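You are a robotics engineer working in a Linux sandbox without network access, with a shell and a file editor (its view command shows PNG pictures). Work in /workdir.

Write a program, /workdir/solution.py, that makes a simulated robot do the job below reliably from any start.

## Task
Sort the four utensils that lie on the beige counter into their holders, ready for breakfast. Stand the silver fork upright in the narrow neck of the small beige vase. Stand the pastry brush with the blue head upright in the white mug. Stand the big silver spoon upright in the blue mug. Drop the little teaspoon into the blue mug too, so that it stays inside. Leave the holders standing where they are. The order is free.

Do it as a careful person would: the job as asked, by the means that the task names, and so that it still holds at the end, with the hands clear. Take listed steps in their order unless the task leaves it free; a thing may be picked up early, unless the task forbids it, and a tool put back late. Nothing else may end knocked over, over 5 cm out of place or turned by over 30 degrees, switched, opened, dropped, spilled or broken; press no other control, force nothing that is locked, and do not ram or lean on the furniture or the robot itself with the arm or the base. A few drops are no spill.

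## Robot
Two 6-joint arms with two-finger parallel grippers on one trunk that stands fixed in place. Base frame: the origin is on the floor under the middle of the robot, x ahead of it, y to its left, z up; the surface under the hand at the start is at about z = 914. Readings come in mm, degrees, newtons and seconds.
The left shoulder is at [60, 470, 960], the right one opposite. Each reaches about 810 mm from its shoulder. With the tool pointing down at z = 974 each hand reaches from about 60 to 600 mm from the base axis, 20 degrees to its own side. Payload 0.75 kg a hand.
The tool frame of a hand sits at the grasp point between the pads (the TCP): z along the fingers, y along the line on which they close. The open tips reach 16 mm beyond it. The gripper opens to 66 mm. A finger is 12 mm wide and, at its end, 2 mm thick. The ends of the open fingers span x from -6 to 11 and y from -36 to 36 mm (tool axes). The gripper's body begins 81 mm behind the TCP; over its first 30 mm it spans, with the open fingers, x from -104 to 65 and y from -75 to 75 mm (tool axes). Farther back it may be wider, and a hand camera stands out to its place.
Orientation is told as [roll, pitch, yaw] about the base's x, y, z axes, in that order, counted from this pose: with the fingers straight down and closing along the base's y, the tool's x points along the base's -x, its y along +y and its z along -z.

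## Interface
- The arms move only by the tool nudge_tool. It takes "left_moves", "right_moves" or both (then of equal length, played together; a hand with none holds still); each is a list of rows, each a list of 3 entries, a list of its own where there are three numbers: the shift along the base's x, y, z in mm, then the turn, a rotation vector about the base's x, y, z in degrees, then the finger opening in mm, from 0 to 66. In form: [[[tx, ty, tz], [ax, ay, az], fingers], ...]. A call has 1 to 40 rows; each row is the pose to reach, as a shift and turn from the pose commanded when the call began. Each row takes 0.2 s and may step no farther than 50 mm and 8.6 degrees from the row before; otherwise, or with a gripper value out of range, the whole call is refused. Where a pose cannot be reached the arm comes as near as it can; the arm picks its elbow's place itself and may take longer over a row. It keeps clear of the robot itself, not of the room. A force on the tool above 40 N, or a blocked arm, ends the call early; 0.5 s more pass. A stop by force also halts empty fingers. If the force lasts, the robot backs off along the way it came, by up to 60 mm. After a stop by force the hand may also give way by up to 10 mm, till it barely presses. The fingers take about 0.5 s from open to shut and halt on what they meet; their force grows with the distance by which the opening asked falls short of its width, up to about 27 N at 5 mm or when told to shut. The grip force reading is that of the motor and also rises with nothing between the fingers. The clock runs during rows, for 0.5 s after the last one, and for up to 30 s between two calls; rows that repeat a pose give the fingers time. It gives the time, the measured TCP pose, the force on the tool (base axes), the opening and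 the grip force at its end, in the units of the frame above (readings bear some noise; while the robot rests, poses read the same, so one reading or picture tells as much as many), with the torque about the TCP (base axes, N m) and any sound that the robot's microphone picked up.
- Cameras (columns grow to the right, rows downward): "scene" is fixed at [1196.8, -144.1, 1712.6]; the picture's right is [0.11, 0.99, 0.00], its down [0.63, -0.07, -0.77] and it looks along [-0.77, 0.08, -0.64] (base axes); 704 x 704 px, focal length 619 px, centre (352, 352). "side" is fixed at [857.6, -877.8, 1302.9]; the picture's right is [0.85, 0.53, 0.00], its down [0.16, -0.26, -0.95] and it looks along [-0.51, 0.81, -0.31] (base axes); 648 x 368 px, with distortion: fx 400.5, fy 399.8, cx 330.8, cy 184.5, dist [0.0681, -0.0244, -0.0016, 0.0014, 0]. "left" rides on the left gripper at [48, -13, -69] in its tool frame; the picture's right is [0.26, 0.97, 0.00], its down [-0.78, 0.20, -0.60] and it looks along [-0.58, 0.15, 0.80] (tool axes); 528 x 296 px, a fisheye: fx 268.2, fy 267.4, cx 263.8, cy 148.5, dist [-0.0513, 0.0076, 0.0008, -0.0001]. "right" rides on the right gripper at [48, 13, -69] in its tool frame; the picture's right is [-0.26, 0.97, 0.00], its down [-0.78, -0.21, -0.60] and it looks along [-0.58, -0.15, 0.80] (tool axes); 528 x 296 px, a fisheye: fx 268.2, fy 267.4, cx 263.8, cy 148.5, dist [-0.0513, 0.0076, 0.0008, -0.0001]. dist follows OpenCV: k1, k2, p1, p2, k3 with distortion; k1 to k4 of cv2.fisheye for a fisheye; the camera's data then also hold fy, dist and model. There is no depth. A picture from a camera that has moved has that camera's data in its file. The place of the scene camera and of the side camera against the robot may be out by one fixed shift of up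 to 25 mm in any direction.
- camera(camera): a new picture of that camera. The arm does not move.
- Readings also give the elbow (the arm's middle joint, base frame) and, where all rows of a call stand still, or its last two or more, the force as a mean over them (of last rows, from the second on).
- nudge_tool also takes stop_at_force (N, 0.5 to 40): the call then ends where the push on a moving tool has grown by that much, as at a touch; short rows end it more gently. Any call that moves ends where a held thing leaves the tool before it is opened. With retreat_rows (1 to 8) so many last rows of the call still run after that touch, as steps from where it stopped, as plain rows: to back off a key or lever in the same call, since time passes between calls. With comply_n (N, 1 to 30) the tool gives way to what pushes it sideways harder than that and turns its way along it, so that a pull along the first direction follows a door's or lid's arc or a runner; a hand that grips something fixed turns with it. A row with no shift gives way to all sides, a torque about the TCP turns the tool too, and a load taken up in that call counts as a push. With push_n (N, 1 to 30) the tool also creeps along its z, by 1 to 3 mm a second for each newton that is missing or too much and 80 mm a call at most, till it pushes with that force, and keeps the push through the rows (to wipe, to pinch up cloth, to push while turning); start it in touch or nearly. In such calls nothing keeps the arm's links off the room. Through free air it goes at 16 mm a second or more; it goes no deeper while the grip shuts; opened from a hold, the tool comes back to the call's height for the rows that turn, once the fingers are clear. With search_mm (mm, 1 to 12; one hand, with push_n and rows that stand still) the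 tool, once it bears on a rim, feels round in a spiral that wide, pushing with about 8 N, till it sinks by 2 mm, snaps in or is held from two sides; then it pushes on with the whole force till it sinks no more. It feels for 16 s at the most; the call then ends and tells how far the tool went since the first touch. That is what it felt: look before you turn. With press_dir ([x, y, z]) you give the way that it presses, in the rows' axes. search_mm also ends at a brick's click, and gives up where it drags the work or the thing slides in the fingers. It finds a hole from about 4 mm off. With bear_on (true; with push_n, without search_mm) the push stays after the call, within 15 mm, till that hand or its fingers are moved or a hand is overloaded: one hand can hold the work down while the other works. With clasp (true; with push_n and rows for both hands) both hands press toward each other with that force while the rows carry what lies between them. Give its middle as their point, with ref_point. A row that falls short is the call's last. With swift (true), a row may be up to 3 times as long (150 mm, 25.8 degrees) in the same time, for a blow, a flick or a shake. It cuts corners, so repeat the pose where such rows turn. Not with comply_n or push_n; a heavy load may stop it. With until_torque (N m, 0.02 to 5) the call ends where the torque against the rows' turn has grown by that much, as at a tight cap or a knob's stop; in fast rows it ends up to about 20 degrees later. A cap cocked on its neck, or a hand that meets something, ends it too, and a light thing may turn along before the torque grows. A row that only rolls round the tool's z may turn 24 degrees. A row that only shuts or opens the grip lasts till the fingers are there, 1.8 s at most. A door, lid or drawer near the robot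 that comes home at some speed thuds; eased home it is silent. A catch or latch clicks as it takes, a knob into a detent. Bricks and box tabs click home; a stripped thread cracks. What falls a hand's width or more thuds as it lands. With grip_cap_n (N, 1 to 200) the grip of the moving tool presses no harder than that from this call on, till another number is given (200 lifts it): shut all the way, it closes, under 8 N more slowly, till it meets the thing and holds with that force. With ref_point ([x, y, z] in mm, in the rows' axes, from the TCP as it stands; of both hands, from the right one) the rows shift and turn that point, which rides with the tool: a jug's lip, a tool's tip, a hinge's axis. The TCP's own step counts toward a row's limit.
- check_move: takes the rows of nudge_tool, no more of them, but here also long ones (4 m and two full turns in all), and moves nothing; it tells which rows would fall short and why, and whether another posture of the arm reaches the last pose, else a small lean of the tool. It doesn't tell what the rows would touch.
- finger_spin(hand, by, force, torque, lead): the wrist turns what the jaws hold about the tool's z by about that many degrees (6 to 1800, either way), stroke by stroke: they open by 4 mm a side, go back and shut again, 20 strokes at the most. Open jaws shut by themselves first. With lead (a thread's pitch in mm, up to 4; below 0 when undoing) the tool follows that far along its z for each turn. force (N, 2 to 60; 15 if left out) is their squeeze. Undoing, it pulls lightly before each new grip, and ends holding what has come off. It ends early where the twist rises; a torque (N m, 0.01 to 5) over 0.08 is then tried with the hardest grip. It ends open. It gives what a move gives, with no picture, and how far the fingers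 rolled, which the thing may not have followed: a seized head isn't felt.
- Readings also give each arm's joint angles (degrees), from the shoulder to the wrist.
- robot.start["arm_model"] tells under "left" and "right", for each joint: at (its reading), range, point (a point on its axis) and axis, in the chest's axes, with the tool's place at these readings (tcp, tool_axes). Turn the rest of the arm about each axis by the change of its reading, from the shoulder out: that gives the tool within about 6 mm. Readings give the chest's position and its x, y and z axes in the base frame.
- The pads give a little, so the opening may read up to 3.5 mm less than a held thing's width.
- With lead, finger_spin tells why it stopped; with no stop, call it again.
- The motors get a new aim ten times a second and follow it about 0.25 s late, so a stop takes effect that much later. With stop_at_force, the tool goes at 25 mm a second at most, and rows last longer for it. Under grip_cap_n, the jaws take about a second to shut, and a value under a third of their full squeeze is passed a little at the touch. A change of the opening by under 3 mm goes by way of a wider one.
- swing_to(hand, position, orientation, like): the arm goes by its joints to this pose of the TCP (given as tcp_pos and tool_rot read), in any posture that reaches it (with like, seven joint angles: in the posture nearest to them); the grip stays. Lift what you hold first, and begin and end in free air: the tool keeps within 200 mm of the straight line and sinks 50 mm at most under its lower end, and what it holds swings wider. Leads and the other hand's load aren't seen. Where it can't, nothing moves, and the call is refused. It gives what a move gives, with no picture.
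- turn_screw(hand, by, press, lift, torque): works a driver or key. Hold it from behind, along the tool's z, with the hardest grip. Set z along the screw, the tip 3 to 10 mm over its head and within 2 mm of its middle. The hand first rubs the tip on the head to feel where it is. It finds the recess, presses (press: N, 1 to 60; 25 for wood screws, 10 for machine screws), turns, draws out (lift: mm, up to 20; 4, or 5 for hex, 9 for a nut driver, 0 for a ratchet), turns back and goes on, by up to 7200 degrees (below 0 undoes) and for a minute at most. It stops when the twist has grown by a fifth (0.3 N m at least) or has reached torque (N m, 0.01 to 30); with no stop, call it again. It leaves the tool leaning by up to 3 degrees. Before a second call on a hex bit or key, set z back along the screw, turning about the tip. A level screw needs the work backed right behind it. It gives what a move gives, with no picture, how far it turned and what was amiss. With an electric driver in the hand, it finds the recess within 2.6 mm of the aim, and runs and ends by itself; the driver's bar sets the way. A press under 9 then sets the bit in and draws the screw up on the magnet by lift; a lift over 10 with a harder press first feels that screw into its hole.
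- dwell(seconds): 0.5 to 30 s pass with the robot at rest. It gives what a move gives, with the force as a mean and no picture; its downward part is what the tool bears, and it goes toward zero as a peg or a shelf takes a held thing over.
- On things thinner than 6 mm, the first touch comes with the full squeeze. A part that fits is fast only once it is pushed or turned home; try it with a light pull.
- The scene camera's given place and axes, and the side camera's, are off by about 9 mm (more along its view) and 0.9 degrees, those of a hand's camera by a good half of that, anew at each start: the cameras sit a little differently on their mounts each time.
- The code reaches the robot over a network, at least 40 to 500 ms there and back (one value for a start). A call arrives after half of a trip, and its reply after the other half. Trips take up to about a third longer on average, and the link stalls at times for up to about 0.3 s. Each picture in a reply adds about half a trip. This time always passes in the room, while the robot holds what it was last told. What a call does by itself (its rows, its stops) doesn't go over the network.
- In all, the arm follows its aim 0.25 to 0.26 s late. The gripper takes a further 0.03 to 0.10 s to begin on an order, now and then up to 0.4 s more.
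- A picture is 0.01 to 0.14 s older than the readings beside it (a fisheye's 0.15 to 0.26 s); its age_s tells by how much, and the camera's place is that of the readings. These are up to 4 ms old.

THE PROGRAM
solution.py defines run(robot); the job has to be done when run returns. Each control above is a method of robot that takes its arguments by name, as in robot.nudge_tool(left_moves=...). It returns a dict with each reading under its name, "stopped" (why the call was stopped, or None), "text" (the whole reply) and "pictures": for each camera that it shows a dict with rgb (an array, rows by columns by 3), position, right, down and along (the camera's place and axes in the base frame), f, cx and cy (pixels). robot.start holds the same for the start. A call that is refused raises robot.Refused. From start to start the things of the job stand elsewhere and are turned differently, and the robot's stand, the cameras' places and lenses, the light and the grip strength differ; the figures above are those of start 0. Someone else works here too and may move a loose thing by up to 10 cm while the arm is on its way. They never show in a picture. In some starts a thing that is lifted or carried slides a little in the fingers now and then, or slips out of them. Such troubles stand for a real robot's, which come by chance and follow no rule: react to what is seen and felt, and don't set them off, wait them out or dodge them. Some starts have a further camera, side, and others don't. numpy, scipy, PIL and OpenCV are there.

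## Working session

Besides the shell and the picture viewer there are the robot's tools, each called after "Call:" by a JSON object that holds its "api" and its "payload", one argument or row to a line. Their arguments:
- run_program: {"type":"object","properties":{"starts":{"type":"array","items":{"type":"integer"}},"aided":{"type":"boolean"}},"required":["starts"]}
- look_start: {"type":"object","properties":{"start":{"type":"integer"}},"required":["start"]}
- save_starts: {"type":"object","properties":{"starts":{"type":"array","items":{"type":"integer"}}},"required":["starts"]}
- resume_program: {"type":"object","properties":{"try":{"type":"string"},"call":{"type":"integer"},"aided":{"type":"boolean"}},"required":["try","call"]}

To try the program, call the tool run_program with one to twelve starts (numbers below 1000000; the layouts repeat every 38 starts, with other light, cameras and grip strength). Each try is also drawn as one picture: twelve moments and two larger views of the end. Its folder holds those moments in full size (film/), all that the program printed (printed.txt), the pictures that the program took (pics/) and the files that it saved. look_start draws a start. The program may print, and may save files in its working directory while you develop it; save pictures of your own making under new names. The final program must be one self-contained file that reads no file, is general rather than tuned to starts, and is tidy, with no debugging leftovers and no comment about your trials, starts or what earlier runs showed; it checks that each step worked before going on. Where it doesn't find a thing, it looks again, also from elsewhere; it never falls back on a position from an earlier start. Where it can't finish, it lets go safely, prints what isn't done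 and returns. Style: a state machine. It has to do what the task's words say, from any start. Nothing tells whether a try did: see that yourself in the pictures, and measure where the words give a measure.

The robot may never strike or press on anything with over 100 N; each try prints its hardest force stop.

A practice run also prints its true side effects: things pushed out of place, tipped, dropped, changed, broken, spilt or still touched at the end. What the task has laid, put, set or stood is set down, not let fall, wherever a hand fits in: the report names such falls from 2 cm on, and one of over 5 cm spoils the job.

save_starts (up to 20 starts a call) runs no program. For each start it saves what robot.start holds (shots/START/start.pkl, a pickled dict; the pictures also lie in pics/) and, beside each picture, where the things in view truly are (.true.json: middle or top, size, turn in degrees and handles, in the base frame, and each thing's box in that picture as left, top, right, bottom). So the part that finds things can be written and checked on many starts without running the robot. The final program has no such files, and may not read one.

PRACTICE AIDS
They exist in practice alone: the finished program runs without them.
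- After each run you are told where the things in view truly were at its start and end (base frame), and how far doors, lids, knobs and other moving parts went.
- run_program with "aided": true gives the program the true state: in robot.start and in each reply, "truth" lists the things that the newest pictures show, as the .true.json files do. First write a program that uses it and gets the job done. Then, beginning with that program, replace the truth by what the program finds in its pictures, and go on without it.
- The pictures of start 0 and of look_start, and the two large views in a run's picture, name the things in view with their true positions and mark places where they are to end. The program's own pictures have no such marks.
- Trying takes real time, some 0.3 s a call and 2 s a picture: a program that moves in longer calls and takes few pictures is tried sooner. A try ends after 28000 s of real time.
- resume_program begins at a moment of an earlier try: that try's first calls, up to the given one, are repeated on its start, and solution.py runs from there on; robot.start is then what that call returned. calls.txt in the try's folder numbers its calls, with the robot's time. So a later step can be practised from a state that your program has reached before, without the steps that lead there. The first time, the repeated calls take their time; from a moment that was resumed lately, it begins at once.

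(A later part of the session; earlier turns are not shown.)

Call:
{"api": "run_program", "payload": {
  "starts": [566,567,568,570,594,583,577,571,574,580,587,590]
}}

```text
start 566: the program ran to its end; ended at 557 s after 269 calls; force stops 0; side effects: none; picture: runs/044_start566/film.png
truly, at the start (base frame, mm): spoon middle [608.0, 269.0, 923.0], turned 8.0 degrees; mug middle [428.0, 176.0, 961.0], turned -159.0 degrees; fork middle [509.0, -262.0, 925.0], turned -121.0 degrees; small vase middle [667.0, 71.0, 959.0], turned 101.0 degrees; pastry brush middle [620.0, -97.0, 920.0], turned 98.0 degrees; mug middle [473.0, 39.0, 961.0], turned -144.0 degrees; teaspoon middle [675.0, 390.0, 921.0], turned 141.0 degrees
truly, at the end (base frame, mm): spoon middle [437.0, 211.0, 1014.0], turned -68.0 degrees; mug middle [428.0, 176.0, 961.0], turned -159.0 degrees; fork middle [658.0, 84.0, 1010.0], turned 131.0 degrees; small vase middle [667.0, 71.0, 959.0], turned 102.0 degrees; pastry brush middle [458.0, 62.0, 1023.0], turned 154.0 degrees; mug middle [473.0, 39.0, 961.0], turned -144.0 degrees; teaspoon middle [424.0, 164.0, 988.0], turned 50.0 degrees
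truly, parts that move: dial turns from 0 (shut) to 355 (open) degrees: 0 at the start, 0 to 0 on the way, 0 at the end
Interrupted in carry: stopped in row 15 (left hand): the held thing left the tool; the commanded pose is now the measured one

start 567: the program ran to its end; ended at 450 s after 205 calls; force stops 0; side effects: none; picture: runs/044_start567/film.png
truly, at the start (base frame, mm): spoon middle [481.0, 147.0, 923.0], turned 171.0 degrees; mug middle [462.0, 32.0, 961.0], turned 180.0 degrees; fork middle [486.0, -373.0, 925.0], turned 56.0 degrees; small vase middle [598.0, 10.0, 959.0], turned 31.0 degrees; pastry brush middle [635.0, -204.0, 920.0], turned -75.0 degrees; mug middle [430.0, -87.0, 961.0], turned 82.0 degrees; teaspoon middle [502.0, 308.0, 921.0], turned -85.0 degrees
truly, at the end (base frame, mm): spoon middle [489.0, 61.0, 1014.0], turned -102.0 degrees; mug middle [462.0, 32.0, 961.0], turned -180.0 degrees; fork middle [592.0, -8.0, 1008.0], turned -109.0 degrees; small vase middle [598.0, 10.0, 959.0], turned 31.0 degrees; pastry brush middle [410.0, -133.0, 1023.0], turned -117.0 degrees; mug middle [430.0, -87.0, 961.0], turned 83.0 degrees; teaspoon middle [454.0, 24.0, 988.0], turned 14.0 degrees
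truly, parts that move: utensil drawer slides from 0 (shut) to 380 (open) mm: 0 at the start, 0 to 0 on the way, 0 at the end; dial turns from 0 (shut) to 355 (open) degrees: 0 at the start, 0 to 0 on the way, 0 at the end

start 568: the program ran to its end; ended at 419 s after 215 calls; force stops 0; side effects: none; picture: runs/044_start568/film.png
truly, at the start (base frame, mm): spoon middle [549.0, 185.0, 923.0], turned 8.0 degrees; mug middle [570.0, 72.0, 961.0], turned 4.0 degrees; fork middle [526.0, -322.0, 925.0], turned 115.0 degrees; small vase middle [598.0, -74.0, 959.0], turned -22.0 degrees; pastry brush middle [618.0, -168.0, 920.0], turned -11.0 degrees; mug middle [398.0, -108.0, 961.0], turned 77.0 degrees; teaspoon middle [383.0, 291.0, 921.0], turned 96.0 degrees
truly, at the end (base frame, mm): spoon middle [549.0, 101.0, 1013.0], turned -101.0 degrees; mug middle [570.0, 72.0, 961.0], turned 4.0 degrees; fork middle [596.0, -91.0, 1016.0], turned -95.0 degrees; small vase middle [598.0, -74.0, 959.0], turned -22.0 degrees; pastry brush middle [370.0, -103.0, 1023.0], turned 138.0 degrees; mug middle [398.0, -108.0, 961.0], turned 77.0 degrees; teaspoon middle [576.0, 71.0, 986.0], turned -144.0 degrees
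truly, parts that move: utensil drawer slides from 0 (shut) to 380 (open) mm: 0 at the start, 0 to 0 on the way, 0 at the end; dial turns from 0 (shut) to 355 (open) degrees: 0 at the start, 0 to 0 on the way, 0 at the end; cutlery drawer slides from 0 (shut) to 380 (open) mm: 0 at the start, 0 to 0 on the way, 0 at the end

start 570: the program ran to its end; ended at 482 s after 233 calls; force stops 0; side effects: none; picture: runs/044_start570/film.png
truly, at the start (base frame, mm): spoon middle [590.0, 141.0, 923.0], turned 172.0 degrees; mug middle [430.0, 31.0, 961.0], turned 27.0 degrees; fork middle [513.0, -432.0, 925.0], turned 77.0 degrees; small vase middle [688.0, -122.0, 959.0], turned -78.0 degrees; pastry brush middle [571.0, -205.0, 920.0], turned -179.0 degrees; mug middle [552.0, -118.0, 961.0], turned 3.0 degrees; teaspoon middle [459.0, 263.0, 921.0], turned 40.0 degrees
truly, at the end (base frame, mm): spoon middle [412.0, 53.0, 1014.0], turned -86.0 degrees; mug middle [430.0, 31.0, 961.0], turned 27.0 degrees; fork middle [680.0, -135.0, 1017.0], turned 130.0 degrees; small vase middle [688.0, -122.0, 959.0], turned -78.0 degrees; pastry brush middle [525.0, -150.0, 1023.0], turned -108.0 degrees; mug middle [553.0, -118.0, 961.0], turned 3.0 degrees; teaspoon middle [422.0, -2.0, 989.0], turned 99.0 degrees; cutlery drawer middle [486.0, 422.0, 751.0], slid to 0.0 (shut 0.0, open 380.0)
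truly, parts that move: dial turns from 0 (shut) to 355 (open) degrees: 0 at the start, 0 to 0 on the way, 0 at the end; utensil drawer slides from 0 (shut) to 380 (open) mm: 0 at the start, 0 to 0 on the way, 0 at the end; cutlery drawer slides from 0 (shut) to 380 (open) mm: 0 at the start, 0 to 0 on the way, 0 at the end
Interrupted in grasp: stopped in row 9 (right hand): the held thing left the tool; the commanded pose is now the measured one

start 594: the program ran to its end; ended at 479 s after 213 calls; force stops 0; side effects: none; picture: runs/044_start594/film.png
truly, at the start (base frame, mm): spoon middle [642.0, 69.0, 923.0], turned 173.0 degrees; mug middle [459.0, 29.0, 961.0], turned 129.0 degrees; fork middle [623.0, -398.0, 925.0], turned -125.0 degrees; small vase middle [670.0, -139.0, 959.0], turned 123.0 degrees; pastry brush middle [511.0, -261.0, 920.0], turned -5.0 degrees; mug middle [405.0, -159.0, 961.0], turned -154.0 degrees; teaspoon middle [605.0, 185.0, 921.0], turned 137.0 degrees
truly, at the end (base frame, mm): spoon middle [499.0, 24.0, 1014.0], turned -159.0 degrees; mug middle [459.0, 29.0, 961.0], turned 129.0 degrees; fork middle [651.0, -136.0, 1013.0], turned 173.0 degrees; small vase middle [670.0, -139.0, 959.0], turned 123.0 degrees; pastry brush middle [390.0, -141.0, 1023.0], turned 162.0 degrees; mug middle [405.0, -159.0, 961.0], turned -154.0 degrees; teaspoon middle [441.0, 10.0, 989.0], turned 12.0 degrees
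truly, parts that move: utensil drawer slides from 0 (shut) to 380 (open) mm: 0 at the start, 0 to 0 on the way, 0 at the end; dial turns from 0 (shut) to 355 (open) degrees: 0 at the start, 0 to 0 on the way, 0 at the end

start 583: the program ran to its end; ended at 380 s after 197 calls; force stops 0; side effects: none; picture: runs/044_start583/film.png
truly, at the start (base frame, mm): spoon middle [597.0, 236.0, 923.0], turned 146.0 degrees; mug middle [440.0, 83.0, 961.0], turned -177.0 degrees; fork middle [533.0, -224.0, 925.0], turned -24.0 degrees; small vase middle [630.0, 22.0, 959.0], turned 117.0 degrees; pastry brush middle [558.0, -94.0, 920.0], turned -163.0 degrees; mug middle [378.0, -76.0, 961.0], turned 119.0 degrees; teaspoon middle [349.0, 418.0, 921.0], turned -99.0 degrees
truly, at the end (base frame, mm): spoon middle [486.0, 96.0, 1013.0], turned -157.0 degrees; mug middle [440.0, 83.0, 961.0], turned -177.0 degrees; fork middle [621.0, 7.0, 1016.0], turned -107.0 degrees; small vase middle [630.0, 22.0, 959.0], turned 117.0 degrees; pastry brush middle [405.0, -120.0, 1023.0], turned -61.0 degrees; mug middle [378.0, -76.0, 961.0], turned 119.0 degrees; teaspoon middle [432.0, 76.0, 988.0], turned 21.0 degrees; cutlery drawer middle [486.0, 422.0, 751.0], slid to 0.0 (shut 0.0, open 380.0)
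truly, parts that move: dial turns from 0 (shut) to 355 (open) degrees: 0 at the start, 0 to 0 on the way, 0 at the end; cutlery drawer slides from 0 (shut) to 380 (open) mm: 0 at the start, 0 to 0 on the way, 0 at the end

start 577: the program ran to its end; ended at 494 s after 218 calls; force stops 0; side effects: none; picture: runs/044_start577/film.png
truly, at the start (base frame, mm): spoon middle [550.0, 225.0, 923.0], turned -12.0 degrees; mug middle [354.0, 120.0, 961.0], turned -79.0 degrees; fork middle [568.0, -263.0, 925.0], turned 119.0 degrees; small vase middle [670.0, 125.0, 959.0], turned -18.0 degrees; pastry brush middle [470.0, -66.0, 920.0], turned 90.0 degrees; mug middle [342.0, -28.0, 961.0], turned 164.0 degrees; teaspoon middle [399.0, 316.0, 921.0], turned -77.0 degrees; towel drawer middle [486.0, -493.0, 751.0], slid to 0.0 (shut 0.0, open 380.0)
truly, at the end (base frame, mm): spoon middle [352.0, 168.0, 1013.0], turned -94.0 degrees; mug middle [354.0, 120.0, 961.0], turned -79.0 degrees; fork middle [661.0, 139.0, 1010.0], turned 123.0 degrees; small vase middle [670.0, 125.0, 959.0], turned -18.0 degrees; pastry brush middle [371.0, -2.0, 1023.0], turned 69.0 degrees; mug middle [342.0, -28.0, 961.0], turned 164.0 degrees; teaspoon middle [346.0, 112.0, 989.0], turned 72.0 degrees; towel drawer middle [486.0, -493.0, 751.0], slid to 0.0 (shut 0.0, open 380.0); cutlery drawer middle [486.0, 522.0, 751.0], slid to 0.0 (shut 0.0, open 380.0)
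truly, parts that move: towel drawer slides from 0 (shut) to 380 (open) mm: 0 at the start, 0 to 0 on the way, 0 at the end; dial turns from 0 (shut) to 355 (open) degrees: 0 at the start, 0 to 0 on the way, 0 at the end; utensil drawer slides from 0 (shut) to 380 (open) mm: 0 at the start, 0 to 0 on the way, 0 at the end; cutlery drawer slides from 0 (shut) to 380 (open) mm: 0 at the start, 0 to 0 on the way, 0 at the end

start 571: the program ran to its end; ended at 416 s after 208 calls; force stops 0; side effects: none; picture: runs/044_start571/film.png
truly, at the start (base frame, mm): spoon middle [450.0, 253.0, 923.0], turned 0.0 degrees; mug middle [435.0, 164.0, 961.0], turned 11.0 degrees; fork middle [441.0, -253.0, 925.0], turned -153.0 degrees; small vase middle [613.0, 125.0, 959.0], turned -29.0 degrees; pastry brush middle [574.0, -80.0, 920.0], turned 170.0 degrees; mug middle [328.0, -65.0, 961.0], turned -73.0 degrees; teaspoon middle [496.0, 446.0, 921.0], turned -27.0 degrees
truly, at the end (base frame, mm): spoon middle [408.0, 189.0, 1014.0], turned -72.0 degrees; mug middle [435.0, 164.0, 961.0], turned 11.0 degrees; fork middle [624.0, 109.0, 1008.0], turned -53.0 degrees; small vase middle [613.0, 125.0, 959.0], turned -29.0 degrees; pastry brush middle [308.0, -19.0, 1023.0], turned 128.0 degrees; mug middle [328.0, -65.0, 961.0], turned -73.0 degrees; teaspoon middle [425.0, 134.0, 989.0], turned 86.0 degrees; cutlery drawer middle [486.0, 472.0, 751.0], slid to 0.0 (shut 0.0, open 380.0); towel drawer middle [486.0, -543.0, 751.0], slid to 0.0 (shut 0.0, open 380.0)
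truly, parts that move: dial turns from 0 (shut) to 355 (open) degrees: 0 at the start, 0 to 0 on the way, 0 at the end; towel drawer slides from 0 (shut) to 380 (open) mm: 0 at the start, 0 to 0 on the way, 0 at the end; utensil drawer slides from 0 (shut) to 380 (open) mm: 0 at the start, 0 to 0 on the way, 0 at the end; cutlery drawer slides from 0 (shut) to 380 (open) mm: 0 at the start, 0 to 0 on the way, 0 at the end

start 574: the program ran to its end; ended at 441 s after 197 calls; force stops 0; side effects: none; picture: runs/044_start574/film.png
truly, at the start (base frame, mm): spoon middle [459.0, 200.0, 923.0], turned -17.0 degrees; mug middle [512.0, 80.0, 961.0], turned 0.0 degrees; fork middle [496.0, -272.0, 925.0], turned -35.0 degrees; small vase middle [666.0, 62.0, 959.0], turned 153.0 degrees; pastry brush middle [550.0, -149.0, 920.0], turned 5.0 degrees; mug middle [521.0, -38.0, 961.0], turned -90.0 degrees; teaspoon middle [537.0, 372.0, 921.0], turned 104.0 degrees
truly, at the end (base frame, mm): spoon middle [489.0, 110.0, 1013.0], turned -84.0 degrees; mug middle [512.0, 80.0, 961.0], turned 0.0 degrees; fork middle [658.0, 75.0, 1010.0], turned 129.0 degrees; small vase middle [666.0, 62.0, 959.0], turned 153.0 degrees; pastry brush middle [488.0, -12.0, 1023.0], turned 170.0 degrees; mug middle [521.0, -38.0, 961.0], turned -90.0 degrees; teaspoon middle [517.0, 68.0, 987.0], turned 176.0 degrees
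truly, parts that move: dial turns from 0 (shut) to 355 (open) degrees: 0 at the start, 0 to 0 on the way, 0 at the end; cutlery drawer slides from 0 (shut) to 380 (open) mm: 0 at the start, 0 to 0 on the way, 0 at the end; utensil drawer slides from 0 (shut) to 380 (open) mm: 0 at the start, 0 to 0 on the way, 0 at the end

start 580: the program ran to its end; ended at 350 s after 178 calls; force stops 0; side effects: none; picture: runs/044_start580/film.png
truly, at the start (base frame, mm): spoon middle [450.0, 104.0, 923.0], turned 0.0 degrees; mug middle [537.0, -56.0, 961.0], turned -144.0 degrees; fork middle [566.0, -305.0, 925.0], turned 76.0 degrees; small vase middle [670.0, -155.0, 959.0], turned 165.0 degrees; pastry brush middle [371.0, -228.0, 920.0], turned -166.0 degrees; mug middle [313.0, -120.0, 961.0], turned -170.0 degrees; teaspoon middle [395.0, 207.0, 921.0], turned 26.0 degrees
truly, at the end (base frame, mm): spoon middle [549.0, -15.0, 1013.0], turned -79.0 degrees; mug middle [537.0, -56.0, 961.0], turned -144.0 degrees; fork middle [662.0, -173.0, 1008.0], turned -114.0 degrees; small vase middle [670.0, -155.0, 959.0], turned 165.0 degrees; pastry brush middle [334.0, -84.0, 1023.0], turned 92.0 degrees; mug middle [313.0, -120.0, 961.0], turned -170.0 degrees; teaspoon middle [573.0, -58.0, 987.0], turned 171.0 degrees; towel drawer middle [486.0, -493.0, 751.0], slid to 0.0 (shut 0.0, open 380.0); cutlery drawer middle [486.0, 522.0, 751.0], slid to 0.0 (shut 0.0, open 380.0)
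truly, parts that move: dial turns from 0 (shut) to 355 (open) degrees: 0 at the start, 0 to 0 on the way, 0 at the end; utensil drawer slides from 0 (shut) to 380 (open) mm: 0 at the start, 0 to 0 on the way, 0 at the end; towel drawer slides from 0 (shut) to 380 (open) mm: 0 at the start, 0 to 0 on the way, 0 at the end; cutlery drawer slides from 0 (shut) to 380 (open) mm: 0 at the start, 0 to 0 on the way, 0 at the end

start 587: the program ran to its end; ended at 517 s after 214 calls; force stops 0; side effects: none; picture: runs/044_start587/film.png
truly, at the start (base frame, mm): spoon middle [475.0, 326.0, 923.0], turned -75.0 degrees; mug middle [354.0, 135.0, 961.0], turned -160.0 degrees; fork middle [372.0, -303.0, 925.0], turned -42.0 degrees; small vase middle [631.0, 34.0, 959.0], turned -32.0 degrees; pastry brush middle [407.0, -77.0, 920.0], turned -179.0 degrees; mug middle [412.0, 1.0, 961.0], turned 180.0 degrees; teaspoon middle [556.0, 342.0, 921.0], turned -91.0 degrees
truly, at the end (base frame, mm): spoon middle [377.0, 171.0, 1013.0], turned -103.0 degrees; mug middle [354.0, 135.0, 961.0], turned -160.0 degrees; fork middle [621.0, 18.0, 1008.0], turned -122.0 degrees; small vase middle [631.0, 34.0, 959.0], turned -32.0 degrees; pastry brush middle [431.0, -32.0, 1023.0], turned -91.0 degrees; mug middle [412.0, 1.0, 961.0], turned 180.0 degrees; teaspoon middle [390.0, 123.0, 989.0], turned 141.0 degrees
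truly, parts that move: dial turns from 0 (shut) to 355 (open) degrees: 0 at the start, 0 to 0 on the way, 0 at the end; towel drawer slides from 0 (shut) to 380 (open) mm: 0 at the start, 0 to 0 on the way, 0 at the end; utensil drawer slides from 0 (shut) to 380 (open) mm: 0 at the start, 0 to 0 on the way, 0 at the end; cutlery drawer slides from 0 (shut) to 380 (open) mm: 0 at the start, 0 to 0 on the way, 0 at the end
Interrupted in grasp: stopped in row 9 (left hand): the held thing left the tool; the commanded pose is now the measured one

start 590: the program ran to its end; ended at 355 s after 188 calls; force stops 0; side effects: none; picture: runs/044_start590/film.png
truly, at the start (base frame, mm): spoon middle [527.0, 142.0, 923.0], turned -11.0 degrees; mug middle [315.0, 104.0, 961.0], turned 177.0 degrees; fork middle [585.0, -311.0, 925.0], turned 173.0 degrees; small vase middle [576.0, -128.0, 959.0], turned 142.0 degrees; pastry brush middle [414.0, -168.0, 920.0], turned -167.0 degrees; mug middle [408.0, -42.0, 961.0], turned 22.0 degrees; teaspoon middle [473.0, 345.0, 921.0], turned -142.0 degrees; cutlery drawer middle [486.0, 472.0, 751.0], slid to 0.0 (shut 0.0, open 380.0)
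truly, at the end (base frame, mm): spoon middle [337.0, 133.0, 1013.0], turned -107.0 degrees; mug middle [315.0, 104.0, 961.0], turned 178.0 degrees; fork middle [573.0, -147.0, 1012.0], turned -98.0 degrees; small vase middle [576.0, -128.0, 959.0], turned 142.0 degrees; pastry brush middle [399.0, -81.0, 1024.0], turned -81.0 degrees; mug middle [408.0, -42.0, 961.0], turned 23.0 degrees; teaspoon middle [355.0, 89.0, 987.0], turned 175.0 degrees; cutlery drawer middle [486.0, 472.0, 751.0], slid to 0.0 (shut 0.0, open 380.0); towel drawer middle [486.0, -543.0, 751.0], slid to 0.0 (shut 0.0, open 380.0)
truly, parts that move: cutlery drawer slides from 0 (shut) to 380 (open) mm: 0 at the start, 0 to 0 on the way, 0 at the end; dial turns from 0 (shut) to 355 (open) degrees: 0 at the start, 0 to 0 on the way, 0 at the end; utensil drawer slides from 0 (shut) to 380 (open) mm: 0 at the start, 0 to 0 on the way, 0 at the end; towel drawer slides from 0 (shut) to 380 (open) mm: 0 at the start, 0 to 0 on the way, 0 at the end
```

```bash
cd /workdir && cat tmp/ends.py && python tmp/ends.py 044 && for s in 566 567 568 570 594 583 577 571 574 580 587 590; do echo "== $s"; cat runs/044_start$s/printed.txt; done
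```

```text
import sys,glob,cv2,numpy as np
ims=[]
for d in sorted(glob.glob(f'/workdir/runs/{sys.argv[1]}_start*')):
    f=sorted(glob.glob(d+'/film/*.png'))[-1]
    im=cv2.imread(f); h,w=im.shape[:2]
    im=cv2.resize(im[int(.2*h):int(.75*h),int(.2*w):int(.85*w)],(420,355),interpolation=cv2.INTER_CUBIC)
    cv2.putText(im,d.split('start')[-1],(4,20),0,0.7,(0,255,255),2)
    ims.append(im)
while len(ims)%4: ims.append(np.zeros_like(ims[0]))
cv2.imwrite('/workdir/tmp/m.png',np.vstack([np.hstack(ims[i:i+4]) for i in range(0,len(ims),4)]))
== 566
Interrupted in carry: stopped in row 15 (left hand): the held thing left the tool; the commanded pose is now the measured one
== 567
== 568
== 570
Interrupted in grasp: stopped in row 9 (right hand): the held thing left the tool; the commanded pose is now the measured one
== 594
== 583
== 577
== 571
== 574
== 580
== 587
Interrupted in grasp: stopped in row 9 (left hand): the held thing left the tool; the commanded pose is now the measured one
== 590
```

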